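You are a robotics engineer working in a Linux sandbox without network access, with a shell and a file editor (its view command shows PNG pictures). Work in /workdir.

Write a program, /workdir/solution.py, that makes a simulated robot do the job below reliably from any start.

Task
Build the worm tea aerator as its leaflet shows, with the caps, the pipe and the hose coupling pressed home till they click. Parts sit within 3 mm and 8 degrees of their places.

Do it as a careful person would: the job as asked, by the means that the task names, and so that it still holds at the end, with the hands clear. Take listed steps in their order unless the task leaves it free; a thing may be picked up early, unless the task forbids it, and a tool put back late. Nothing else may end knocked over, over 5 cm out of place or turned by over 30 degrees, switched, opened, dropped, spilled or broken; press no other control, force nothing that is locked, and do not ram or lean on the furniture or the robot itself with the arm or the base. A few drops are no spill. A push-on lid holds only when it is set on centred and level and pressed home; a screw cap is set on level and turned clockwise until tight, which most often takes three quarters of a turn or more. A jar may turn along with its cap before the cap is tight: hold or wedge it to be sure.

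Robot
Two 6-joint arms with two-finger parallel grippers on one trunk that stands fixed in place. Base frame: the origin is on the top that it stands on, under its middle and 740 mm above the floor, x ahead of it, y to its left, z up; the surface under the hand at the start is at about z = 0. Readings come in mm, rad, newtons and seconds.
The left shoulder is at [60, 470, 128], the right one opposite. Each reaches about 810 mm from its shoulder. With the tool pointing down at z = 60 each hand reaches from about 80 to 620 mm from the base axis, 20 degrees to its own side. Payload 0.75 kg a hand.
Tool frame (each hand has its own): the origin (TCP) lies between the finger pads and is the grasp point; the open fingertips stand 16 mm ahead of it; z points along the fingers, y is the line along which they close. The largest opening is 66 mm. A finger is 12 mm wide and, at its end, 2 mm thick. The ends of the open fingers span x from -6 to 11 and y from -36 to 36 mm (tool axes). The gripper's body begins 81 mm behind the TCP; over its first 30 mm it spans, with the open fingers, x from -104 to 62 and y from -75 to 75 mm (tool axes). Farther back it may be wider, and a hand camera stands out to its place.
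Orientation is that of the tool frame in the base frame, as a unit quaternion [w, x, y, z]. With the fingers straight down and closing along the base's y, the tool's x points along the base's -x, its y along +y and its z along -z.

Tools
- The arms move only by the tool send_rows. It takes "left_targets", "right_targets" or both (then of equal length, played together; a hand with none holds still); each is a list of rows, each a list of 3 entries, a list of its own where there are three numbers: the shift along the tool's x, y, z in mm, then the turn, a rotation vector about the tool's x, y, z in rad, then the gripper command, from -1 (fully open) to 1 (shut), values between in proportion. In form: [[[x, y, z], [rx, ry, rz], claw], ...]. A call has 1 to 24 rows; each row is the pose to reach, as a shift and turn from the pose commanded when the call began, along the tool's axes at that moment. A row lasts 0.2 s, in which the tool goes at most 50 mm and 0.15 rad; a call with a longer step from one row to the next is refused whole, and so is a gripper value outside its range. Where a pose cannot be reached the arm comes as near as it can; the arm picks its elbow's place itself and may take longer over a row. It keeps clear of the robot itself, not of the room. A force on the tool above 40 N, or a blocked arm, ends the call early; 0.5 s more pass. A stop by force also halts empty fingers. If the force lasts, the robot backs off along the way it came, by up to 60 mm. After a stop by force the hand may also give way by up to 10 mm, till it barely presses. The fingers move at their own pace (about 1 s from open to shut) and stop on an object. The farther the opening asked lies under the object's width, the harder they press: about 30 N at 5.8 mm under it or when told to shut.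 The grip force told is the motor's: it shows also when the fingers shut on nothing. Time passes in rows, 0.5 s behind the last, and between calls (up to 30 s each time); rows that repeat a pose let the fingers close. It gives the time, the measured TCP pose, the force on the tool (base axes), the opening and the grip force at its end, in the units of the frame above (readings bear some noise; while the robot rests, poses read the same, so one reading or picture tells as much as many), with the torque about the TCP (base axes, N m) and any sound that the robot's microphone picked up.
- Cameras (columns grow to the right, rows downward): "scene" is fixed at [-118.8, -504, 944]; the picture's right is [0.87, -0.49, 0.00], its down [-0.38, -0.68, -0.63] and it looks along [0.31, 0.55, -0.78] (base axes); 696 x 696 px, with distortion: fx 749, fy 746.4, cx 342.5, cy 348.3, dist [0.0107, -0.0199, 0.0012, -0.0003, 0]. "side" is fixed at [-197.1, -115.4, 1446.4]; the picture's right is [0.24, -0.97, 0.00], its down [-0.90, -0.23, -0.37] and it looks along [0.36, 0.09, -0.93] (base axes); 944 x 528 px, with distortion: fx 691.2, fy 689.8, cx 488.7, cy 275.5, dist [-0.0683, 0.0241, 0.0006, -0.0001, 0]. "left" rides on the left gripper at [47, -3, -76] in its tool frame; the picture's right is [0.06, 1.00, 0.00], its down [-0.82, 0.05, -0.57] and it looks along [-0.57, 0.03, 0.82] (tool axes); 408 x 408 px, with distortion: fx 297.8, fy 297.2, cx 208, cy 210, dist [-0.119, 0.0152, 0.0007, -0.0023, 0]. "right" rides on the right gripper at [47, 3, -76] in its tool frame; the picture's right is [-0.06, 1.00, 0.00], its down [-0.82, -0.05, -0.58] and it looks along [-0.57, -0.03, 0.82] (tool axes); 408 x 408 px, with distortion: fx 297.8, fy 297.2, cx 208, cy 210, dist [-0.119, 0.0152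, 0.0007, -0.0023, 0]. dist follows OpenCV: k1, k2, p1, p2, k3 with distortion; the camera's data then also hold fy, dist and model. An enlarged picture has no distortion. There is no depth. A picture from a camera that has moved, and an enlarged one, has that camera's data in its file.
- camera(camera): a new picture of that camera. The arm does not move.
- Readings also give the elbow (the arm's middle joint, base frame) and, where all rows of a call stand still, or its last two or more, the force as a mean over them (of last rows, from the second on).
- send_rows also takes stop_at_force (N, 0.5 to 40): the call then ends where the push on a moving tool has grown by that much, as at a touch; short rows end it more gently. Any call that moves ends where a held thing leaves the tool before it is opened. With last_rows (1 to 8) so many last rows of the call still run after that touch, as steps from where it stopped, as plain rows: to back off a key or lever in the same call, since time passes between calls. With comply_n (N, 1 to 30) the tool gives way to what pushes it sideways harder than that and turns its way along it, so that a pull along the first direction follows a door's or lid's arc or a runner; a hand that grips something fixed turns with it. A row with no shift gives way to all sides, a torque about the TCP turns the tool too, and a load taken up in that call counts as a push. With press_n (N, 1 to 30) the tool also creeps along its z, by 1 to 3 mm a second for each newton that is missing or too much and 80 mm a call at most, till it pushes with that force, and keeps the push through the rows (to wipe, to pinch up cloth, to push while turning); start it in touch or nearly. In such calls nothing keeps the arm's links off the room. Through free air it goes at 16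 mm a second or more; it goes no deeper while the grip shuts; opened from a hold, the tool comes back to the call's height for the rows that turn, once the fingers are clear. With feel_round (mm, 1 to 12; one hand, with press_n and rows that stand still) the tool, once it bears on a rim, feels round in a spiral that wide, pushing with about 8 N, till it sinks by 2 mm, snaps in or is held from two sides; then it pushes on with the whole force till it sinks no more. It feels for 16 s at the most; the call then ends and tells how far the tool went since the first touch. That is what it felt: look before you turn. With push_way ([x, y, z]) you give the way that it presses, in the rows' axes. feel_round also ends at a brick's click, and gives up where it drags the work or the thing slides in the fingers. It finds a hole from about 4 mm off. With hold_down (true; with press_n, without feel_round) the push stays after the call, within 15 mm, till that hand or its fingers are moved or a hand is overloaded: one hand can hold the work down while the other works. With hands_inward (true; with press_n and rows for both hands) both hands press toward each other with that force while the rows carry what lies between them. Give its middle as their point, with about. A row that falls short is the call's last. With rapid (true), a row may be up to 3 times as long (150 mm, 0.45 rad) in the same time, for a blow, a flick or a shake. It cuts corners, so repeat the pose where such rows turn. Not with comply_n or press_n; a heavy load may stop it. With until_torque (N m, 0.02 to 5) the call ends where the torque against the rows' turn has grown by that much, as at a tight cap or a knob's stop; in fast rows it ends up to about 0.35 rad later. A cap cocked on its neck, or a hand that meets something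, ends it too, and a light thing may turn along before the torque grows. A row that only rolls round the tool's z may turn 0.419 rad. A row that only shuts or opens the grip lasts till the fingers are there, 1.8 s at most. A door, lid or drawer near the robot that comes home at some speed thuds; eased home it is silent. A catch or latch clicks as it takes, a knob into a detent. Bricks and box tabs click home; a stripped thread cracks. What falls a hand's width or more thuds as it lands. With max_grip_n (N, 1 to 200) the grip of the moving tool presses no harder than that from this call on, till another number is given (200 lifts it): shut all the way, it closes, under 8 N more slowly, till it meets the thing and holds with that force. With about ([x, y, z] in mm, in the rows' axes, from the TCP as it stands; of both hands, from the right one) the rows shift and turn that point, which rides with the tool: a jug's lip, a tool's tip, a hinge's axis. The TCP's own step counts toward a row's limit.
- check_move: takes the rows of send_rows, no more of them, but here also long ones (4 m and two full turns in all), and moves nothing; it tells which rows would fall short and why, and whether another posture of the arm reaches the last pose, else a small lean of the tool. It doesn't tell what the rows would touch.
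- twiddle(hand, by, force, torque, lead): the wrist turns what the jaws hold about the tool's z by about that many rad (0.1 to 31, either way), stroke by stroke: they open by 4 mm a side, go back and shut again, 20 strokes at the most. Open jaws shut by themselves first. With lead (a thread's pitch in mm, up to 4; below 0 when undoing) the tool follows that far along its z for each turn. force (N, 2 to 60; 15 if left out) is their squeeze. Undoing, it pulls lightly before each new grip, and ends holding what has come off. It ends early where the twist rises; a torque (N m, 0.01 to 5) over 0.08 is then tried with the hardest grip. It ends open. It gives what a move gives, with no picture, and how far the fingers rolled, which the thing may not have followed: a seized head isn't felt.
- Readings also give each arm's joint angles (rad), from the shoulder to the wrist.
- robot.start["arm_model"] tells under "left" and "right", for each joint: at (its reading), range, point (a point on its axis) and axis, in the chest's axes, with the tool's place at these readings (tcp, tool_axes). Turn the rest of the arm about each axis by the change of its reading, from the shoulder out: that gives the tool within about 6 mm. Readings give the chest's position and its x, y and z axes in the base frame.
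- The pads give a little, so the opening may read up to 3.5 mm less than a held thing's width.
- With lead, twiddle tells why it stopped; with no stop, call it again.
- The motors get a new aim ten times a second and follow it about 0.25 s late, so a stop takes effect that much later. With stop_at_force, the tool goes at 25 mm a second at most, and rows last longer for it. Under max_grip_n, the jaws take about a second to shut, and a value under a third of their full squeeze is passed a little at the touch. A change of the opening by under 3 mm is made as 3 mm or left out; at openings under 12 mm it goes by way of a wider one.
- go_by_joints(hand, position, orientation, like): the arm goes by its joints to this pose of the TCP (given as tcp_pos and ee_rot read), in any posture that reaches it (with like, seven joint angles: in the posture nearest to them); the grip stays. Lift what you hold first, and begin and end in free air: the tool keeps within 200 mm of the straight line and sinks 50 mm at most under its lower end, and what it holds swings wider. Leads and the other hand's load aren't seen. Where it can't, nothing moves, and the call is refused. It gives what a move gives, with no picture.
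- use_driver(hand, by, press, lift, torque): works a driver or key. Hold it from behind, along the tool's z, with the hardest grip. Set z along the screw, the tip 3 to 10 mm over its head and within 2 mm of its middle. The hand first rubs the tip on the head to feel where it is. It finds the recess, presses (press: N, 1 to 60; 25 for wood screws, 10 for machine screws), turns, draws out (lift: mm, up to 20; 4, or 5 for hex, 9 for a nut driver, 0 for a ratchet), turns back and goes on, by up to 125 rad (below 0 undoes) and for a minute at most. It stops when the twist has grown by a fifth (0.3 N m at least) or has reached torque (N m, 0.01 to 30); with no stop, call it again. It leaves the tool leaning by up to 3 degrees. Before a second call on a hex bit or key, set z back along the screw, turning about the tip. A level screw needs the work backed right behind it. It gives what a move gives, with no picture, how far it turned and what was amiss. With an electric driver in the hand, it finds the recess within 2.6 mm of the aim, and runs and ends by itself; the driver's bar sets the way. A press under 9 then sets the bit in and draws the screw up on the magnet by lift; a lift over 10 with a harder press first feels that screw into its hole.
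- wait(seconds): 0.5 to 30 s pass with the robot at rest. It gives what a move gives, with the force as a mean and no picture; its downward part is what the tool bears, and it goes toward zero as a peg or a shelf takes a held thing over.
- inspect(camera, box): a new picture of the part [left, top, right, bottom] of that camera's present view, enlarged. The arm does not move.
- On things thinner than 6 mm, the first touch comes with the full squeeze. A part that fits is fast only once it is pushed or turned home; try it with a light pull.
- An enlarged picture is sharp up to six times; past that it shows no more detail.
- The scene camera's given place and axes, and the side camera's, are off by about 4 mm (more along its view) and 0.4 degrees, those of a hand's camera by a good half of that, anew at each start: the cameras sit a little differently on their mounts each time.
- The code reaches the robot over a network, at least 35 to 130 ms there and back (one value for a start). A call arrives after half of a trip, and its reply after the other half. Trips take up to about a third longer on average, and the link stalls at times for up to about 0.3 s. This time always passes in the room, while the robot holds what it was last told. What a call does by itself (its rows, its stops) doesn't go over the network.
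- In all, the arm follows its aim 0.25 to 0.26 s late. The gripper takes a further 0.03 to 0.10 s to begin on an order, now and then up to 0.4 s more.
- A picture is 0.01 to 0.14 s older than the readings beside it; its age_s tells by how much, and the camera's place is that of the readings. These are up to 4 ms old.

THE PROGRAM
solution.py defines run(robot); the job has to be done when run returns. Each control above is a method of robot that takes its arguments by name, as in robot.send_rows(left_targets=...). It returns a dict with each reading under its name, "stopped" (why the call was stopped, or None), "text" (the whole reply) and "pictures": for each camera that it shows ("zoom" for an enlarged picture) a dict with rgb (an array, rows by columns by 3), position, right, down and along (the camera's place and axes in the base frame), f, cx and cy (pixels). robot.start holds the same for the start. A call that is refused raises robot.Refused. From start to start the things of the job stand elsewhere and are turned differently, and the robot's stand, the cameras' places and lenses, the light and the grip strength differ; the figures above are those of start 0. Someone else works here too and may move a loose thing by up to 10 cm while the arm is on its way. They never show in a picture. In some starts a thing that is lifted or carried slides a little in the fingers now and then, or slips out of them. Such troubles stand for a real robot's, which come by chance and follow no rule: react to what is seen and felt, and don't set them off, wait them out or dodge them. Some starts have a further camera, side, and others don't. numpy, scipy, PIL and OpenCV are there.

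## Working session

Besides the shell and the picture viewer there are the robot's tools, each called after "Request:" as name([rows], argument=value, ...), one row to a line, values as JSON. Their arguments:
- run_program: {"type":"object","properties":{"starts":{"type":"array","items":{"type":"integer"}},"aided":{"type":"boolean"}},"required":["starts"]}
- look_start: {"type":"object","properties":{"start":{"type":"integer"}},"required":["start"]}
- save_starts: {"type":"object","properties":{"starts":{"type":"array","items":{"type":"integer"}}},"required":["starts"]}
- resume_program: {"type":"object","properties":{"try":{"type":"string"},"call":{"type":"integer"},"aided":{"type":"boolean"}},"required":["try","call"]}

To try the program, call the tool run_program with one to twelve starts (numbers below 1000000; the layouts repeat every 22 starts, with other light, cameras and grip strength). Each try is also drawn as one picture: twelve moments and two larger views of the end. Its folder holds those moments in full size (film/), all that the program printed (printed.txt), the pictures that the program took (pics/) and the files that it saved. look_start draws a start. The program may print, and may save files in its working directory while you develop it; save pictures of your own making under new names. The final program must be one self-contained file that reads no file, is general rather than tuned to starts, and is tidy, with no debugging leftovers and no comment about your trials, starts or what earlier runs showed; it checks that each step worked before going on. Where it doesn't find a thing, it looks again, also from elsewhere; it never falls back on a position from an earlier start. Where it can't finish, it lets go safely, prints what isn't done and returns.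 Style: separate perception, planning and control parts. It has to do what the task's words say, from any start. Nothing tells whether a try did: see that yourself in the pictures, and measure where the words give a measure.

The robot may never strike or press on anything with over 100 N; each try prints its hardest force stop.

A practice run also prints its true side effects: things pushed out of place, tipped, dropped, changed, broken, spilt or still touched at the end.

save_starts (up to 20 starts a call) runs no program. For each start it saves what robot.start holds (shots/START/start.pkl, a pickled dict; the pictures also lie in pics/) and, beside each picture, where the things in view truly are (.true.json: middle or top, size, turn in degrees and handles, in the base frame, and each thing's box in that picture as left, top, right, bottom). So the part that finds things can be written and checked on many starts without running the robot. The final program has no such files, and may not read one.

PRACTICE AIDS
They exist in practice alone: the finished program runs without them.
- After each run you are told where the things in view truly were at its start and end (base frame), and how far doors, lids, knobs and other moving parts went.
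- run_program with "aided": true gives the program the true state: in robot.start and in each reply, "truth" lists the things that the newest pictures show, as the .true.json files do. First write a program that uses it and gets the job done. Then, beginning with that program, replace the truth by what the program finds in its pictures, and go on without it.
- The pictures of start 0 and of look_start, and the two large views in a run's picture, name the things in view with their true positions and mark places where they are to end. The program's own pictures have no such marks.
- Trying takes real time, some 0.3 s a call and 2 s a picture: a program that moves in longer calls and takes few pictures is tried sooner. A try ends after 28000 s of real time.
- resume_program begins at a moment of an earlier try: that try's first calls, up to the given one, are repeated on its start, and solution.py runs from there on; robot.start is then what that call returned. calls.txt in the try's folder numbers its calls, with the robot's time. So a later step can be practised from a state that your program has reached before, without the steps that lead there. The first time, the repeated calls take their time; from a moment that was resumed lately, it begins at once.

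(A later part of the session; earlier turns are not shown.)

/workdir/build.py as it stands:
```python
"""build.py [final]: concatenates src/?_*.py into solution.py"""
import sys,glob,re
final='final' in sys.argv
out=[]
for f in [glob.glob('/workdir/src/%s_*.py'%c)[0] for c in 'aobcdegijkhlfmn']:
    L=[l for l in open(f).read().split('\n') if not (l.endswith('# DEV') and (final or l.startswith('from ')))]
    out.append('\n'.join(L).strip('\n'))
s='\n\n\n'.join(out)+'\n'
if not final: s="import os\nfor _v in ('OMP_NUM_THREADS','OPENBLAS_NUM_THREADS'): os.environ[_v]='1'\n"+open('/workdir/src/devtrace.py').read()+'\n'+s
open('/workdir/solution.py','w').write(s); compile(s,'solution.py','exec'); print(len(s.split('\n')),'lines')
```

Request:
run_program(starts=[139,140,141,142,143,144,145,146,147,148,149,155])

```text
start 139: the program ran to its end; ended at 950 s after 545 calls; force stops 0; side effects: none; picture: runs/044_start139/film.png
truly, at the start (base frame, mm): rubber gasket middle [347.0, 402.0, 6.0], turned -28.0 degrees; air stone middle [459.0, 234.0, 14.0], turned 93.0 degrees; rubber gasket middle [295.0, 201.0, 15.0], turned 25.0 degrees; air stone middle [406.0, 388.0, 23.0], turned 104.0 degrees; rubber gasket middle [459.0, 96.0, 6.0], turned -45.0 degrees; air stone middle [350.0, 211.0, 32.0], turned -55.0 degrees; rubber gasket middle [363.0, 108.0, 11.0], turned -150.0 degrees; air stone middle [454.0, 317.0, 23.0], turned 54.0 degrees; spacer collar middle [228.0, -388.0, 20.0], turned -84.0 degrees; mesh basket middle [394.0, -239.0, 49.0], turned 126.0 degrees; basket lid middle [194.0, -277.0, 15.0], turned -28.0 degrees; stone cap middle [197.0, 214.0, 9.0], turned 122.0 degrees; stone cap middle [231.0, 381.0, 9.0],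 turned -119.0 degrees; stone cap middle [223.0, 286.0, 18.0], turned -50.0 degrees; stone cap middle [200.0, 124.0, 9.0], turned 36.0 degrees; air pipe middle [375.0, -395.0, 92.0], turned -90.0 degrees
truly, at the end (base frame, mm): rubber gasket middle [375.0, 10.0, 33.0], turned -71.0 degrees; air stone middle [275.0, 10.0, 62.0], turned -106.0 degrees; rubber gasket middle [275.0, 10.0, 33.0], turned -21.0 degrees; air stone middle [375.0, 11.0, 62.0], turned 62.0 degrees; rubber gasket middle [275.0, -90.0, 33.0], turned -72.0 degrees; air stone middle [374.0, -89.0, 62.0], turned 16.0 degrees; rubber gasket middle [375.0, -90.0, 33.0], turned -136.0 degrees; air stone middle [275.0, -90.0, 62.0], turned 36.0 degrees; spacer collar middle [325.0, -40.0, 56.0], turned 41.0 degrees; mesh basket middle [325.0, -40.0, 107.0], turned 104.0 degrees; basket lid middle [325.0, -40.0, 157.0], turned -90.0 degrees; stone cap middle [375.0, 10.0, 93.0], turned 85.0 degrees; stone cap middle [275.0, 10.0, 93.0], turned -126.0 degrees; stone cap middle [275.0, -90.0, 93.0], turned -117.0 degrees; stone cap middle [375.0, -90.0, 93.0], turned 38.0 degrees; air pipe middle [325.0, -40.0, 110.0], turned -45.0 degrees
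The aerator is built.

start 140: the program ran to its end; ended at 1078 s after 697 calls; force stops 0; side effects: none; picture: runs/044_start140/film.png
truly, at the start (base frame, mm): rubber gasket middle [355.0, 327.0, 15.0], turned 106.0 degrees; air stone middle [445.0, 278.0, 14.0], turned -94.0 degrees; rubber gasket middle [385.0, 394.0, 6.0], turned -15.0 degrees; air stone middle [455.0, 150.0, 14.0], turned -93.0 degrees; rubber gasket middle [421.0, 249.0, 13.0], turned 114.0 degrees; air stone middle [307.0, 303.0, 32.0], turned -93.0 degrees; rubber gasket middle [290.0, 196.0, 15.0], turned 98.0 degrees; air stone middle [446.0, 95.0, 23.0], turned 117.0 degrees; spacer collar middle [381.0, -452.0, 11.0], turned -4.0 degrees; mesh basket middle [351.0, -183.0, 49.0], turned 86.0 degrees; basket lid middle [240.0, -193.0, 19.0], turned 62.0 degrees; stone cap middle [224.0, 317.0, 18.0], turned 45.0 degrees; stone cap middle [263.0, 128.0, 18.0], turned 131.0 degrees; stone cap middle [176.0, 211.0, 9.0], turned -173.0 degrees; stone cap middle [198.0, 90.0, 9.0], turned 154.0 degrees; air pipe middle [385.0, -363.0, 92.0], turned -87.0 degrees
truly, at the end (base frame, mm): rubber gasket middle [275.0, -90.0, 33.0], turned 17.0 degrees; air stone middle [275.0, 9.0, 62.0], turned 47.0 degrees; rubber gasket middle [375.0, 10.0, 33.0], turned -58.0 degrees; air stone middle [374.0, 11.0, 62.0], turned 49.0 degrees; rubber gasket middle [275.0, 10.0, 33.0], turned 7.0 degrees; air stone middle [276.0, -90.0, 62.0], turned -158.0 degrees; rubber gasket middle [376.0, -90.0, 33.0], turned 43.0 degrees; air stone middle [375.0, -90.0, 62.0], turned 131.0 degrees; spacer collar middle [325.0, -40.0, 56.0], turned -20.0 degrees; mesh basket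 middle [326.0, -40.0, 107.0], turned 144.0 degrees; basket lid middle [325.0, -40.0, 157.0], turned 18.0 degrees; stone cap middle [375.0, 10.0, 93.0], turned 9.0 degrees; stone cap middle [275.0, -90.0, 93.0], turned 105.0 degrees; stone cap middle [275.0, 10.0, 93.0], turned 2.0 degrees; stone cap middle [375.0, -90.0, 93.0], turned 128.0 degrees; air pipe middle [325.0, -40.0, 110.0], turned -46.0 degrees
The aerator is built.

start 141: the program ran to its end; ended at 937 s after 533 calls; force stops 0; side effects: none; picture: runs/044_start141/film.png
truly, at the start (base frame, mm): rubber gasket middle [505.0, 165.0, 6.0], turned -154.0 degrees; air stone middle [390.0, 228.0, 32.0], turned -107.0 degrees; rubber gasket middle [431.0, 110.0, 11.0], turned 48.0 degrees; air stone middle [375.0, 299.0, 32.0], turned -54.0 degrees; rubber gasket middle [336.0, 183.0, 15.0], turned -2.0 degrees; air stone middle [447.0, 186.0, 32.0], turned 27.0 degrees; rubber gasket middle [372.0, 99.0, 6.0], turned 47.0 degrees; air stone middle [507.0, 329.0, 23.0], turned -60.0 degrees; spacer collar middle [247.0, -204.0, 11.0], turned 149.0 degrees; mesh basket middle [482.0, -308.0, 46.0], turned -58.0 degrees; basket lid middle [279.0, -316.0, 19.0], turned -11.0 degrees; stone cap middle [254.0, 378.0, 9.0], turned 87.0 degrees; stone cap middle [288.0, 91.0, 9.0], turned 177.0 degrees; stone cap middle [281.0, 332.0, 18.0], turned 82.0 degrees; stone cap middle [254.0, 254.0, 13.0], turned -110.0 degrees; air pipe middle [425.0, -395.0, 92.0], turned -90.0 degrees
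truly, at the end (base frame, mm): rubber gasket middle [325.0, 10.0, 33.0], turned 133.0 degrees; air stone middle [425.0, 10.0, 62.0], turned -108.0 degrees; rubber gasket middle [425.0, -90.0, 33.0], turned 53.0 degrees; air stone middle [325.0, 11.0, 62.0], turned -85.0 degrees; rubber gasket middle [425.0, 10.0, 33.0], turned -38.0 degrees; air stone middle [325.0, -89.0, 62.0], turned 73.0 degrees; rubber gasket middle [325.0, -89.0, 33.0], turned 76.0 degrees; air stone middle [425.0, -91.0, 62.0], turned 169.0 degrees; spacer collar middle [375.0, -40.0, 56.0], turned -140.0 degrees; mesh basket middle [375.0, -41.0, 107.0], turned -20.0 degrees; basket lid middle [375.0, -41.0, 157.0], turned 52.0 degrees; stone cap middle [425.0, 10.0, 93.0], turned 137.0 degrees; stone cap middle [425.0, -90.0, 93.0], turned -175.0 degrees; stone cap middle [325.0, -90.0, 93.0], turned 5.0 degrees; stone cap middle [325.0, 10.0, 93.0], turned 6.0 degrees; air pipe middle [375.0, -40.0, 110.0], turned -48.0 degrees
The aerator is built.

start 142: the program ran to its end; ended at 1007 s after 800 calls; force stops 0; side effects: none; picture: runs/044_start142/film.png
truly, at the start (base frame, mm): rubber gasket middle [340.0, 221.0, 15.0], turned -119.0 degrees; air stone middle [286.0, 443.0, 23.0], turned -175.0 degrees; rubber gasket middle [246.0, 208.0, 15.0], turned 158.0 degrees; air stone middle [409.0, 286.0, 14.0], turned -88.0 degrees; rubber gasket middle [343.0, 453.0, 6.0], turned 79.0 degrees; air stone middle [413.0, 360.0, 23.0], turned -165.0 degrees; rubber gasket middle [409.0, 418.0, 6.0], turned 5.0 degrees; air stone middle [370.0, 154.0, 23.0], turned -133.0 degrees; spacer collar middle [224.0, -147.0, 15.0], turned -10.0 degrees; mesh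 basket middle [301.0, -152.0, 45.0], turned -39.0 degrees; basket lid middle [261.0, -351.0, 19.0], turned 154.0 degrees; stone cap middle [179.0, 444.0, 9.0], turned -119.0 degrees; stone cap middle [152.0, 298.0, 9.0], turned 102.0 degrees; stone cap middle [193.0, 243.0, 18.0], turned 27.0 degrees; stone cap middle [174.0, 172.0, 18.0], turned 167.0 degrees; air pipe middle [328.0, -370.0, 92.0], turned -91.0 degrees
truly, at the end (base frame, mm): rubber gasket middle [325.0, -40.0, 33.0], turned -95.0 degrees; air stone middle [325.0, 61.0, 62.0], turned 136.0 degrees; rubber gasket middle [225.0, -40.0, 33.0], turned 142.0 degrees; air stone middle [225.0, 61.0, 62.0], turned 131.0 degrees; rubber gasket middle [325.0, 60.0, 33.0], turned 25.0 degrees; air stone middle [225.0, -40.0, 62.0], turned 140.0 degrees; rubber gasket middle [225.0, 60.0, 33.0], turned -24.0 degrees; air stone middle [325.0, -39.0, 62.0], turned -135.0 degrees; spacer collar middle [275.0, 10.0, 56.0], turned 153.0 degrees; mesh basket middle [275.0, 9.0, 107.0], turned -71.0 degrees; basket lid middle [276.0, 10.0, 157.0], turned -126.0 degrees; stone cap middle [225.0, 60.0, 93.0], turned 171.0 degrees; stone cap middle [325.0, 60.0, 93.0], turned 48.0 degrees; stone cap middle [225.0, -40.0, 93.0], turned 30.0 degrees; stone cap middle [325.0, -40.0, 93.0], turned 146.0 degrees; air pipe middle [275.0, 10.0, 110.0], turned -45.0 degrees
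The aerator is built.

start 143: the program ran to its end; ended at 932 s after 489 calls; force stops 0; side effects: none; picture: runs/044_start143/film.png
truly, at the start (base frame, mm): rubber gasket middle [416.0, 292.0, 15.0], turned 139.0 degrees; air stone middle [488.0, 261.0, 23.0], turned -176.0 degrees; rubber gasket middle [426.0, 365.0, 13.0], turned 143.0 degrees; air stone middle [505.0, 188.0, 15.0], turned 87.0 degrees; rubber gasket middle [347.0, 283.0, 15.0], turned 94.0 degrees; air stone middle [509.0, 339.0, 23.0], turned -95.0 degrees; rubber gasket middle [364.0, 114.0, 13.0], turned -136.0 degrees; air stone middle [362.0, 395.0, 23.0], turned -3.0 degrees; spacer collar middle [264.0, -226.0, 16.0], turned 35.0 degrees; mesh basket middle [488.0, -184.0, 45.0], turned -140.0 degrees; basket lid middle [256.0, -348.0, 16.0], turned 167.0 degrees; stone cap middle [247.0, 165.0, 9.0], turned 125.0 degrees; stone cap middle [256.0, 102.0, 9.0], turned -12.0 degrees; stone cap middle [279.0, 380.0, 9.0], turned 20.0 degrees; stone cap middle [309.0, 192.0, 18.0], turned -175.0 degrees; air pipe middle [426.0, -394.0, 92.0], turned -94.0 degrees
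truly, at the end (base frame, mm): rubber gasket middle [425.0, 10.0, 33.0], turned 144.0 degrees; air stone middle [425.0, -90.0, 62.0], turned 48.0 degrees; rubber gasket middle [325.0, -90.0, 33.0], turned -31.0 degrees; air stone middle [325.0, 10.0, 62.0], turned -73.0 degrees; rubber gasket middle [325.0, 10.0, 33.0], turned 68.0 degrees; air stone middle [325.0, -90.0, 62.0], turned -99.0 degrees; rubber gasket middle [425.0, -90.0, 33.0], turned 168.0 degrees; air stone middle [425.0, 11.0, 62.0], turned 4.0 degrees; spacer collar middle [374.0, -40.0, 56.0], turned -86.0 degrees; mesh basket middle [375.0, -41.0, 107.0], turned -124.0 degrees; basket lid middle [376.0, -40.0, 157.0], turned 57.0 degrees; stone cap middle [325.0, -90.0, 93.0], turned 75.0 degrees; stone cap middle [425.0, -90.0, 93.0], turned -36.0 degrees; stone cap middle [325.0, 10.0, 93.0], turned 28.0 degrees; stone cap middle [425.0, 10.0, 93.0], turned -133.0 degrees; air pipe middle [375.0, -40.0, 110.0], turned -51.0 degrees
The aerator is built.

start 144: the program ran to its end; ended at 941 s after 500 calls; force stops 0; side effects: none; picture: runs/044_start144/film.png
truly, at the start (base frame, mm): rubber gasket middle [451.0, 310.0, 15.0], turned -124.0 degrees; air stone middle [394.0, 380.0, 23.0], turned -180.0 degrees; rubber gasket middle [475.0, 392.0, 6.0], turned -48.0 degrees; air stone middle [333.0, 393.0, 23.0], turned -171.0 degrees; rubber gasket middle [499.0, 238.0, 6.0], turned -165.0 degrees; air stone middle [349.0, 230.0, 32.0], turned 12.0 degrees; rubber gasket middle [371.0, 112.0, 12.0], turned -104.0 degrees; air stone middle [505.0, 177.0, 23.0], turned 66.0 degrees; spacer collar middle [249.0, -390.0, 11.0], turned -6.0 degrees; mesh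 basket middle [421.0, -213.0, 49.0], turned 139.0 degrees; basket lid middle [245.0, -204.0, 15.0], turned 155.0 degrees; stone cap middle [273.0, 270.0, 18.0], turned -180.0 degrees; stone cap middle [246.0, 324.0, 9.0], turned 94.0 degrees; stone cap middle [427.0, 91.0, 9.0], turned -76.0 degrees; stone cap middle [318.0, 301.0, 18.0], turned 130.0 degrees; air pipe middle [425.0, -395.0, 92.0], turned -90.0 degrees
truly, at the end (base frame, mm): rubber gasket middle [425.0, 10.0, 33.0], turned -124.0 degrees; air stone middle [425.0, 10.0, 62.0], turned 113.0 degrees; rubber gasket middle [325.0, 11.0, 33.0], turned -109.0 degrees; air stone middle [325.0, 11.0, 62.0], turned 145.0 degrees; rubber gasket middle [325.0, -91.0, 33.0], turned -157.0 degrees; air stone middle [325.0, -90.0, 62.0], turned 33.0 degrees; rubber gasket middle [425.0, -89.0, 33.0], turned -83.0 degrees; air stone middle [425.0, -89.0, 62.0], turned 87.0 degrees; spacer collar middle [375.0, -40.0, 56.0], turned -111.0 degrees; mesh basket middle [375.0, -41.0, 107.0], turned 113.0 degrees; basket lid middle [374.0, -40.0, 157.0], turned 75.0 degrees; stone cap middle [425.0, 10.0, 93.0], turned 127.0 degrees; stone cap middle [325.0, 10.0, 93.0], turned 57.0 degrees; stone cap middle [425.0, -90.0, 93.0], turned -27.0 degrees; stone cap middle [325.0, -90.0, 93.0], turned 144.0 degrees; air pipe middle [375.0, -40.0, 110.0], turned -48.0 degrees
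The aerator is built.

start 145: the program ran to its end; ended at 867 s after 555 calls; force stops 0; side effects: none; picture: runs/044_start145/film.png
truly, at the start (base frame, mm): rubber gasket middle [428.0, 362.0, 15.0], turned 159.0 degrees; air stone middle [470.0, 438.0, 23.0], turned 52.0 degrees; rubber gasket middle [365.0, 196.0, 15.0], turned 163.0 degrees; air stone middle [424.0, 291.0, 32.0], turned 127.0 degrees; rubber gasket middle [508.0, 278.0, 6.0], turned 96.0 degrees; air stone middle [506.0, 342.0, 23.0], turned -37.0 degrees; rubber gasket middle [500.0, 169.0, 6.0], turned -137.0 degrees; air stone middle [352.0, 449.0, 23.0], turned 169.0 degrees; spacer collar middle [267.0, -171.0, 16.0], turned -142.0 degrees; mesh basket middle [484.0, -263.0, 45.0], turned -24.0 degrees; basket lid middle [360.0, -315.0, 19.0], turned -10.0 degrees; stone cap middle [248.0, 411.0, 9.0], turned 178.0 degrees; stone cap middle [291.0, 238.0, 18.0], turned -56.0 degrees; stone cap middle [318.0, 378.0, 18.0], turned -2.0 degrees; stone cap middle [250.0, 300.0, 9.0], turned 153.0 degrees; air pipe middle [410.0, -382.0, 92.0], turned -94.0 degrees
truly, at the end (base frame, mm): rubber gasket middle [325.0, 60.0, 33.0], turned 163.0 degrees; air stone middle [425.0, 61.0, 62.0], turned 8.0 degrees; rubber gasket middle [326.0, -40.0, 33.0], turned 172.0 degrees; air stone middle [326.0, -40.0, 62.0], turned 121.0 degrees; rubber gasket middle [425.0, 61.0, 33.0], turned 41.0 degrees; air stone middle [426.0, -40.0, 62.0], turned -31.0 degrees; rubber gasket middle [425.0, -40.0, 33.0], turned -129.0 degrees; air stone middle [325.0, 61.0, 62.0], turned 114.0 degrees; spacer collar middle [375.0, 10.0, 56.0], turned 176.0 degrees; mesh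 basket middle [375.0, 10.0, 107.0], turned 23.0 degrees; basket lid middle [375.0, 10.0, 157.0], turned 65.0 degrees; stone cap middle [325.0, 60.0, 93.0], turned 168.0 degrees; stone cap middle [425.0, -40.0, 93.0], turned -21.0 degrees; stone cap middle [425.0, 60.0, 93.0], turned -31.0 degrees; stone cap middle [325.0, -40.0, 93.0], turned 88.0 degrees; air pipe middle [375.0, 10.0, 110.0], turned -50.0 degrees
The aerator is built.

start 146: the program ran to its end; ended at 956 s after 615 calls; force stops 0; side effects: none; picture: runs/044_start146/film.png
truly, at the start (base frame, mm): rubber gasket middle [454.0, 357.0, 15.0], turned -116.0 degrees; air stone middle [444.0, 449.0, 32.0], turned 147.0 degrees; rubber gasket middle [403.0, 196.0, 6.0], turned -125.0 degrees; air stone middle [495.0, 423.0, 23.0], turned 69.0 degrees; rubber gasket middle [498.0, 239.0, 6.0], turned -165.0 degrees; air stone middle [376.0, 409.0, 32.0], turned -139.0 degrees; rubber gasket middle [371.0, 279.0, 15.0], turned 77.0 degrees; air stone middle [430.0, 247.0, 32.0], turned -90.0 degrees; spacer collar middle [347.0, -118.0, 20.0], turned -94.0 degrees; mesh basket middle [424.0, -228.0, 49.0], turned -87.0 degrees; basket lid middle [247.0, -280.0, 15.0], turned -43.0 degrees; stone cap middle [296.0, 326.0, 18.0], turned 115.0 degrees; stone cap middle [260.0, 479.0, 9.0], turned 173.0 degrees; stone cap middle [248.0, 393.0, 12.0], turned 76.0 degrees; stone cap middle [302.0, 230.0, 18.0], turned 56.0 degrees; air pipe middle [426.0, -278.0, 92.0], turned -90.0 degrees
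truly, at the end (base frame, mm): rubber gasket middle [325.0, 110.0, 33.0], turned -155.0 degrees; air stone middle [425.0, 111.0, 62.0], turned 90.0 degrees; rubber gasket middle [425.0, 110.0, 33.0], turned -71.0 degrees; air stone middle [326.0, 110.0, 62.0], turned 22.0 degrees; rubber gasket middle [425.0, 11.0, 33.0], turned 156.0 degrees; air stone middle [325.0, 10.0, 62.0], turned 168.0 degrees; rubber gasket middle [325.0, 10.0, 33.0], turned 64.0 degrees; air stone middle [425.0, 11.0, 62.0], turned -111.0 degrees; spacer collar middle [375.0, 59.0, 56.0], turned -112.0 degrees; mesh basket middle [374.0, 60.0, 107.0], turned 29.0 degrees; basket lid middle [375.0, 60.0, 157.0], turned -166.0 degrees; stone cap middle [325.0, 10.0, 93.0], turned 102.0 degrees; stone cap middle [425.0, 110.0, 93.0], turned 157.0 degrees; stone cap middle [325.0, 110.0, 93.0], turned -125.0 degrees; stone cap middle [425.0, 10.0, 93.0], turned 95.0 degrees; air pipe middle [375.0, 60.0, 110.0], turned -60.0 degrees
The aerator is built.

start 147: the program ran to its end; ended at 952 s after 590 calls; force stops 0; side effects: none; picture: runs/044_start147/film.png
truly, at the start (base frame, mm): rubber gasket middle [374.0, 62.0, 12.0], turned -171.0 degrees; air stone middle [311.0, 343.0, 14.0], turned 179.0 degrees; rubber gasket middle [450.0, 347.0, 6.0], turned 25.0 degrees; air stone middle [458.0, 272.0, 23.0], turned -132.0 degrees; rubber gasket middle [434.0, 202.0, 6.0], turned -67.0 degrees; air stone middle [450.0, 131.0, 14.0], turned -88.0 degrees; rubber gasket middle [288.0, 153.0, 15.0], turned 47.0 degrees; air stone middle [372.0, 354.0, 23.0], turned -30.0 degrees; spacer collar middle [273.0, -314.0, 20.0], turned -99.0 degrees; mesh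 basket middle [376.0, -342.0, 49.0], turned 43.0 degrees; basket lid middle [215.0, -411.0, 19.0], turned 74.0 degrees; stone cap middle [276.0, 74.0, 18.0], turned -60.0 degrees; stone cap middle [229.0, 42.0, 9.0], turned 118.0 degrees; stone cap middle [228.0, 195.0, 18.0], turned 44.0 degrees; stone cap middle [173.0, 123.0, 9.0], turned 69.0 degrees; air pipe middle [369.0, -441.0, 92.0], turned -79.0 degrees
truly, at the end (base frame, mm): rubber gasket middle [275.0, -140.0, 33.0], turned -166.0 degrees; air stone middle [375.0, -139.0, 62.0], turned -138.0 degrees; rubber gasket middle [275.0, -41.0, 33.0], turned -54.0 degrees; air stone middle [275.0, -140.0, 62.0], turned 94.0 degrees; rubber gasket middle [375.0, -40.0, 33.0], turned -119.0 degrees; air stone middle [274.0, -41.0, 62.0], turned -37.0 degrees; rubber gasket middle [375.0, -140.0, 33.0], turned 38.0 degrees; air stone middle [374.0, -40.0, 62.0], turned -22.0 degrees; spacer collar middle [324.0, -90.0, 56.0], turned -35.0 degrees; mesh basket middle [324.0, -90.0, 107.0], turned 32.0 degrees; basket lid middle [324.0, -91.0, 157.0], turned -26.0 degrees; stone cap middle [375.0, -140.0, 93.0], turned -98.0 degrees; stone cap middle [275.0, -140.0, 93.0], turned 103.0 degrees; stone cap middle [375.0, -40.0, 93.0], turned 0.0 degrees; stone cap middle [275.0, -40.0, 93.0], turned -34.0 degrees; air pipe middle [325.0, -90.0, 110.0], turned -28.0 degrees
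The aerator is built.

start 148: the program ran to its end; ended at 915 s after 506 calls; force stops 0; side effects: none; picture: runs/044_start148/film.png
truly, at the start (base frame, mm): rubber gasket middle [406.0, 440.0, 6.0], turned -18.0 degrees; air stone middle [395.0, 499.0, 23.0], turned -7.0 degrees; rubber gasket middle [356.0, 254.0, 15.0], turned -5.0 degrees; air stone middle [297.0, 391.0, 32.0], turned 101.0 degrees; rubber gasket middle [274.0, 215.0, 13.0], turned -165.0 degrees; air stone middle [282.0, 456.0, 32.0], turned 175.0 degrees; rubber gasket middle [408.0, 219.0, 6.0], turned 102.0 degrees; air stone middle [405.0, 326.0, 23.0], turned -9.0 degrees; spacer collar middle [176.0, -103.0, 20.0], turned -122.0 degrees; mesh basket middle [281.0, -92.0, 49.0], turned 49.0 degrees; basket lid middle [203.0, -184.0, 19.0], turned -92.0 degrees; stone cap middle [147.0, 279.0, 9.0], turned -69.0 degrees; stone cap middle [220.0, 328.0, 18.0], turned 144.0 degrees; stone cap middle [151.0, 212.0, 9.0], turned 173.0 degrees; stone cap middle [190.0, 452.0, 18.0], turned -97.0 degrees; air pipe middle [310.0, -258.0, 92.0], turned -92.0 degrees
truly, at the end (base frame, mm): rubber gasket middle [225.0, 109.0, 33.0], turned -125.0 degrees; air stone middle [225.0, 110.0, 62.0], turned -91.0 degrees; rubber gasket middle [325.0, 110.0, 33.0], turned -39.0 degrees; air stone middle [225.0, 11.0, 62.0], turned 48.0 degrees; rubber gasket middle [325.0, 10.0, 33.0], turned -149.0 degrees; air stone middle [325.0, 109.0, 62.0], turned 93.0 degrees; rubber gasket middle [225.0, 10.0, 33.0], turned 66.0 degrees; air stone middle [326.0, 10.0, 62.0], turned -47.0 degrees; spacer collar middle [275.0, 60.0, 56.0], turned -82.0 degrees; mesh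 basket middle [274.0, 60.0, 107.0], turned 23.0 degrees; basket lid middle [275.0, 60.0, 157.0], turned -78.0 degrees; stone cap middle [325.0, 110.0, 93.0], turned -115.0 degrees; stone cap middle [225.0, 10.0, 93.0], turned 71.0 degrees; stone cap middle [325.0, 10.0, 93.0], turned -145.0 degrees; stone cap middle [225.0, 110.0, 93.0], turned -154.0 degrees; air pipe middle [275.0, 60.0, 110.0], turned -64.0 degrees
The aerator is built.

start 149: the program ran to its end; ended at 883 s after 492 calls; force stops 0; side effects: none; picture: runs/044_start149/film.png
truly, at the start (base frame, mm): rubber gasket middle [353.0, 173.0, 15.0], turned 3.0 degrees; air stone middle [461.0, 439.0, 23.0], turned 75.0 degrees; rubber gasket middle [397.0, 376.0, 15.0], turned 26.0 degrees; air stone middle [401.0, 199.0, 32.0], turned -107.0 degrees; rubber gasket middle [502.0, 263.0, 6.0], turned -144.0 degrees; air stone middle [397.0, 442.0, 23.0], turned -130.0 degrees; rubber gasket middle [503.0, 151.0, 6.0], turned -138.0 degrees; air stone middle [488.0, 383.0, 23.0], turned -36.0 degrees; spacer collar middle [418.0, -126.0, 11.0], turned -139.0 degrees; mesh basket middle [377.0, -306.0, 49.0], turned 167.0 degrees; basket lid middle [246.0, -317.0, 19.0], turned -107.0 degrees; stone cap middle [249.0, 343.0, 9.0], turned 23.0 degrees; stone cap middle [255.0, 147.0, 9.0], turned 112.0 degrees; stone cap middle [246.0, 413.0, 9.0], turned 124.0 degrees; stone cap middle [307.0, 151.0, 9.0], turned 127.0 degrees; air pipe middle [408.0, -364.0, 92.0], turned -84.0 degrees
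truly, at the end (base frame, mm): rubber gasket middle [326.0, 60.0, 33.0], turned -84.0 degrees; air stone middle [325.0, -40.0, 62.0], turned 46.0 degrees; rubber gasket middle [425.0, 61.0, 33.0], turned -5.0 degrees; air stone middle [425.0, -40.0, 62.0], turned -166.0 degrees; rubber gasket middle [326.0, -40.0, 33.0], turned 180.0 degrees; air stone middle [325.0, 61.0, 62.0], turned 174.0 degrees; rubber gasket middle [426.0, -40.0, 33.0], turned -128.0 degrees; air stone middle [425.0, 61.0, 62.0], turned -72.0 degrees; spacer collar middle [375.0, 10.0, 56.0], turned -169.0 degrees; mesh basket middle [375.0, 10.0, 107.0], turned -118.0 degrees; basket lid middle [375.0, 10.0, 157.0], turned -48.0 degrees; stone cap middle [425.0, 60.0, 93.0], turned -22.0 degrees; stone cap middle [425.0, -40.0, 93.0], turned 106.0 degrees; stone cap middle [325.0, 60.0, 93.0], turned 112.0 degrees; stone cap middle [325.0, -40.0, 93.0], turned 147.0 degrees; air pipe middle [375.0, 10.0, 110.0], turned -44.0 degrees
The aerator is built.

start 155: the program ran to its end; ended at 916 s after 487 calls; force stops 0; side effects: none; picture: runs/044_start155/film.png
truly, at the start (base frame, mm): rubber gasket middle [406.0, 415.0, 13.0], turned 168.0 degrees; air stone middle [508.0, 397.0, 14.0], turned -94.0 degrees; rubber gasket middle [374.0, 280.0, 15.0], turned 176.0 degrees; air stone middle [469.0, 147.0, 23.0], turned -15.0 degrees; rubber gasket middle [496.0, 309.0, 6.0], turned 22.0 degrees; air stone middle [430.0, 259.0, 32.0], turned -90.0 degrees; rubber gasket middle [365.0, 197.0, 15.0], turned -90.0 degrees; air stone middle [418.0, 358.0, 32.0], turned 153.0 degrees; spacer collar middle [420.0, -404.0, 16.0], turned 65.0 degrees; mesh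 basket middle [429.0, -159.0, 49.0], turned -86.0 degrees; basket lid middle [252.0, -236.0, 17.0], turned -104.0 degrees; stone cap middle [311.0, 141.0, 9.0], turned 164.0 degrees; stone cap middle [292.0, 273.0, 18.0], turned 2.0 degrees; stone cap middle [289.0, 435.0, 9.0], turned 49.0 degrees; stone cap middle [254.0, 140.0, 9.0], turned 83.0 degrees; air pipe middle [400.0, -343.0, 92.0], turned -102.0 degrees
truly, at the end (base frame, mm): rubber gasket middle [424.0, -40.0, 33.0], turned 35.0 degrees; air stone middle [325.0, 60.0, 62.0], turned -36.0 degrees; rubber gasket middle [325.0, 61.0, 33.0], turned -165.0 degrees; air stone middle [425.0, -40.0, 62.0], turned -62.0 degrees; rubber gasket middle [325.0, -40.0, 33.0], turned -6.0 degrees; air stone middle [324.0, -40.0, 62.0], turned -108.0 degrees; rubber gasket middle [425.0, 60.0, 33.0], turned -94.0 degrees; air stone middle [424.0, 61.0, 62.0], turned 167.0 degrees; spacer collar middle [374.0, 10.0, 56.0], turned -138.0 degrees; mesh basket middle [375.0, 10.0, 107.0], turned -24.0 degrees; basket lid middle [374.0, 10.0, 157.0], turned 160.0 degrees; stone cap middle [324.0, -39.0, 93.0], turned -176.0 degrees; stone cap middle [425.0, 60.0, 93.0], turned -6.0 degrees; stone cap middle [325.0, 61.0, 93.0], turned 45.0 degrees; stone cap middle [424.0, -40.0, 93.0], turned 75.0 degrees; air pipe middle [375.0, 10.0, 110.0], turned -65.0 degrees
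The aerator is built.
```

```bash
cd /workdir; cp solution.py tmp/solution_dev_044.py; for d in runs/044_start*; do echo "== $d snaps $(grep -c 'snap' $d/trace.txt) pops $(grep -c 'pop' $d/trace.txt) $(grep END $d/trace.txt | cut -c1-60)"; grep -E "TROUBLE|CRASH|staging|NO PLAN|thumbing|heard: (thud|crack|clat)" $d/trace.txt | cut -c1-170; done
```

```text
== runs/044_start139 snaps 6 pops 0  950.2 c509 v126 END cpu 50 real 1437
== runs/044_start140 snaps 6 pops 0 1077.7 c555 v136 END cpu 73 real 1477
 606.8 c322 v87 TROUBLE Trouble the cap has moved
 610.0 c324 v88 TROUBLE Missing the cap is not where it was
 664.8 c354 v96 take cap [172.65 212.02   8.71] [ 0.    0.01 -1.  ] right lean -128.00 cost 4.96 staging
 975.6 c510 v128 take coupling [ 225.82 -404.42   17.94] [-0.47 -0.88  0.01] right lean 90.00 cost 1.50 staging
== runs/044_start141 snaps 6 pops 0  937.0 c500 v128 END cpu 60 real 1350
 197.4 c104 v37 TROUBLE Trouble the gasket has moved
 246.4 c131 v44 TROUBLE Missing the gasket is not where it was
 853.2 c458 v120 take coupling [ 448.39 -453.41   10.81] [ 0.99 -0.1  -0.01] right lean 90.00 cost 2.21 staging
== runs/044_start142 snaps 6 pops 0 1007.2 c497 v127 END cpu 79 real 1453
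 727.4 c378 v100 take collar [ 225.22 -149.72   16.6 ] [0.15 0.99 0.04] right lean -90.00 cost 2.80 staging
 847.9 c423 v110 take basket [ 297.26 -172.18   45.11] [ 0.15  0.38 -0.91] right lean 136.00 cost 2.86 staging
== runs/044_start143 snaps 6 pops 0  931.6 c488 v124 END cpu 45 real 1279
== runs/044_start144 snaps 6 pops 0  941.0 c496 v127 END cpu 49 real 1385
 252.0 c135 v45 TROUBLE Trouble the gasket has moved
 254.1 c137 v46 TROUBLE Missing the gasket is not where it was
== runs/044_start145 snaps 6 pops 0  866.9 c465 v124 END cpu 55 real 1267
 778.6 c424 v116 take coupling [ 321.21 -405.7    20.93] [-0.99 -0.16  0.01] right lean -90.00 cost 1.50 staging
== runs/044_start146 snaps 6 pops 0  955.5 c506 v127 END cpu 63 real 1384
 233.2 c131 v42 take stone [499.55 425.07  22.49] [0. 0. 1.] left lean 0.00 cost 0.00 staging
 590.1 c330 v90 take cap [253.31 394.02  11.65] [-0.97  0.25  0.  ] left lean -90.00 cost 4.20 staging
== runs/044_start147 snaps 6 pops 0  951.9 c486 v123 END cpu 57 real 1372
 600.1 c325 v87 take cap [173.22 119.25   8.73] [ 0.01 -0.01 -1.  ] left lean 136.00 cost 4.10 staging
== runs/044_start148 snaps 6 pops 0  915.1 c476 v124 END cpu 64 real 1387
== runs/044_start149 snaps 6 pops 0  882.6 c477 v124 END cpu 48 real 1292
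== runs/044_start155 snaps 6 pops 0  916.3 c487 v123 END cpu 52 real 1389
```

View /workdir/runs/044_start155/film.png

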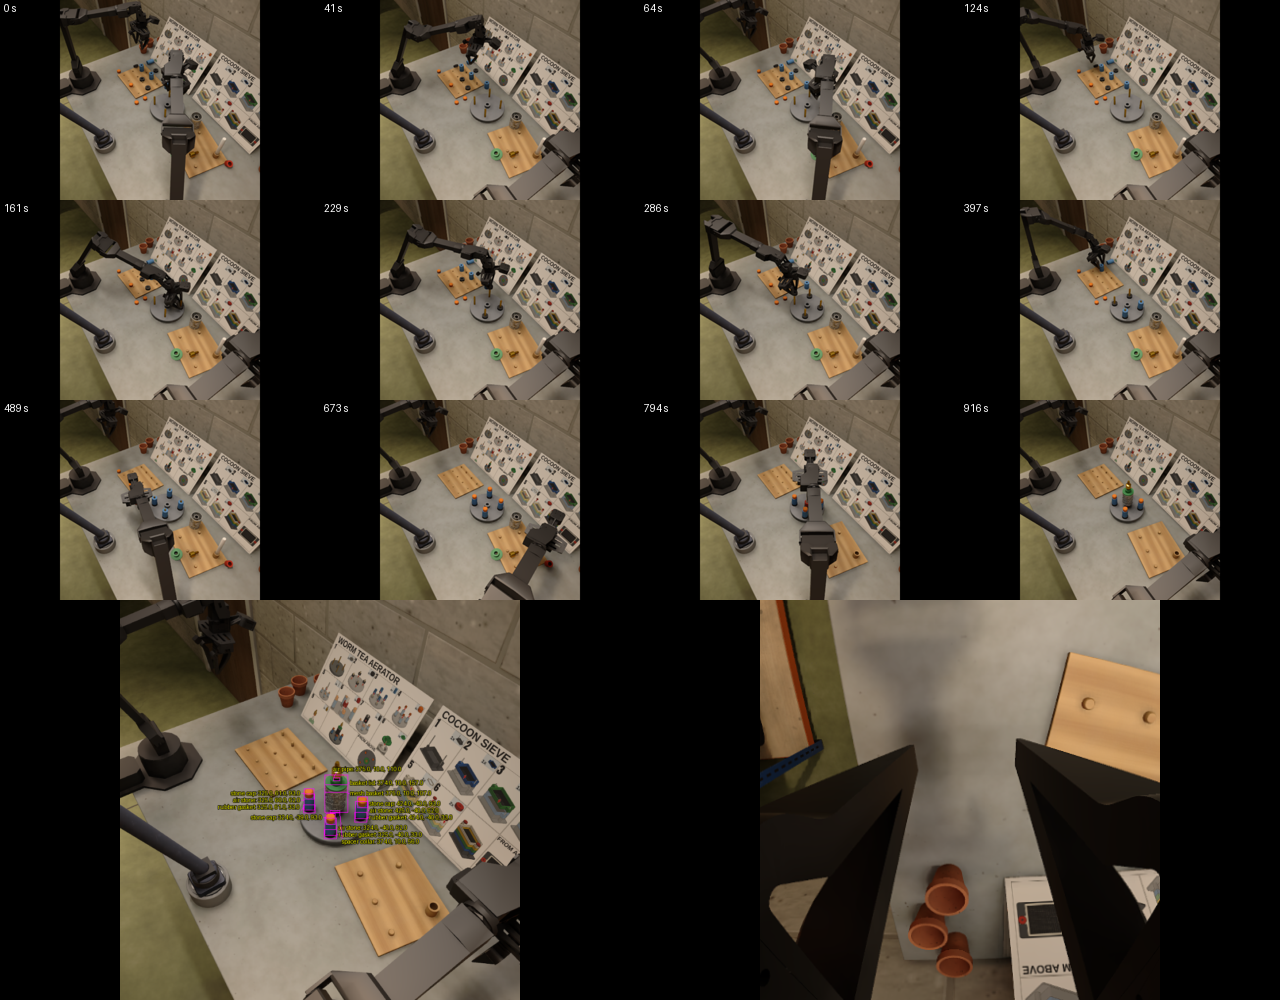

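```bash
cd /workdir && cat tmp/dev.json && python3 build.py final && python3 tmp/lint.py; sed -n 1,45p solution.py; grep -nE "DEV|note\(|mark\(|open\(|pickle|truth|print\(" solution.py; grep -niE "#.*(trial|\bruns?\b|earlier|start [0-9])" solution.py; cp solution.py tmp/solution_final_045.py
```

```text
{}
2972 lines
dup top GASKET 671
unused top run 2961
unused method View rubber
unused method View mesh
unused local edges eye 747
unused local edges spacing 747
long []
>120: 42
[(1323, 'def footprint(view, shape, frame):'), (1453, '            hidden |= footprint(view, shape, frame)'), (1467, '                        hidden |= footprint(view, kind.shape, part.last_seen)'), (1472, '                    hidden |= footprint(view, kind.shape, part.frame)'), (2418, '        view.covered = np.maximum(view.covered, footprint(view, self.kind.shape, view.tool @ self.frame))'), (2968, "        print(f'Stopped: {trouble}.')"), (2971, "    print(f'Not in place or not clicked home: {left}.' if left else 'The aerator is built.')")]
"""Builds the worm tea aerator: gaskets, stones and caps on the four posts, then pipe, collar, basket, lid and coupling.

Perception   fits the parts' outlines to the hand cameras' pictures, and calibrates the arms by the same fits.
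Planning     chooses arm, grasp and way for each part, clear of all that perception knows of.
Control      moves the soft arms, threads each part on by sight and presses it until it clicks.
The job      surveys the bench, fills the seats in the leaflet's order, checks each one and recovers from troubles.
"""
import contextlib
import copy
import itertools
import math
import re

import cv2
import numpy as np
from scipy.spatial.transform import Rotation

# ======================================================================================
# Geometry: millimetres and radians; a pose is a 4 x 4 matrix
# ======================================================================================

EX, EY, UP = np.eye(3)
IDENTITY = np.eye(4)
DEG = math.pi / 180
norm = np.linalg.norm


def unit(v):
    v = np.asarray(v, float)
    return v / np.maximum(norm(v, axis=-1, keepdims=True), 1e-12)


def turn(vector):
    """Rotation matrix of a rotation vector."""
    return cv2.Rodrigues(np.asarray(vector, float))[0]


def turn_x(angle):
    c, s = math.cos(angle), math.sin(angle)
    return np.array([[1, 0, 0], [0, c, -s], [0, s, c]])


def turn_y(angle):
    c, s = math.cos(angle), math.sin(angle)
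    return np.array([[c, 0, s], [0, 1, 0], [-s, 0, c]])
1323:def footprint(view, shape, frame):
1453:            hidden |= footprint(view, shape, frame)
1467:                        hidden |= footprint(view, kind.shape, part.last_seen)
1472:                    hidden |= footprint(view, kind.shape, part.frame)
2418:        view.covered = np.maximum(view.covered, footprint(view, self.kind.shape, view.tool @ self.frame))
2968:        print(f'Stopped: {trouble}.')
2971:    print(f'Not in place or not clicked home: {left}.' if left else 'The aerator is built.')
2110:        self.undone = 0                 # earlier catches that have let go
```

```bash
cd /workdir; grep -n "GASKET" solution.py | head -8
```

```text
670:GASKET = Kind('gasket', 'black', ring(5.6, 16, 12), (16, 0, 6, 12), either_way=True, squeeze=3.8)
671:GASKET.held_shape = Squashed(GASKET.shape, (1.02, 0.96, 1))
705:STEPS = [[Seat(GASKET, post, DECK, POST_TOP, gap=15) for post in POSTS],
1116:    if kind is GASKET:
1307:SEARCH_ORDER = (BASKET, STONE, COUPLING, COLLAR, LID, CAP, GASKET)      # tall parts hide low ones
1318:    if kind is GASKET and abs(frame[2, 2]) < 0.5:
```

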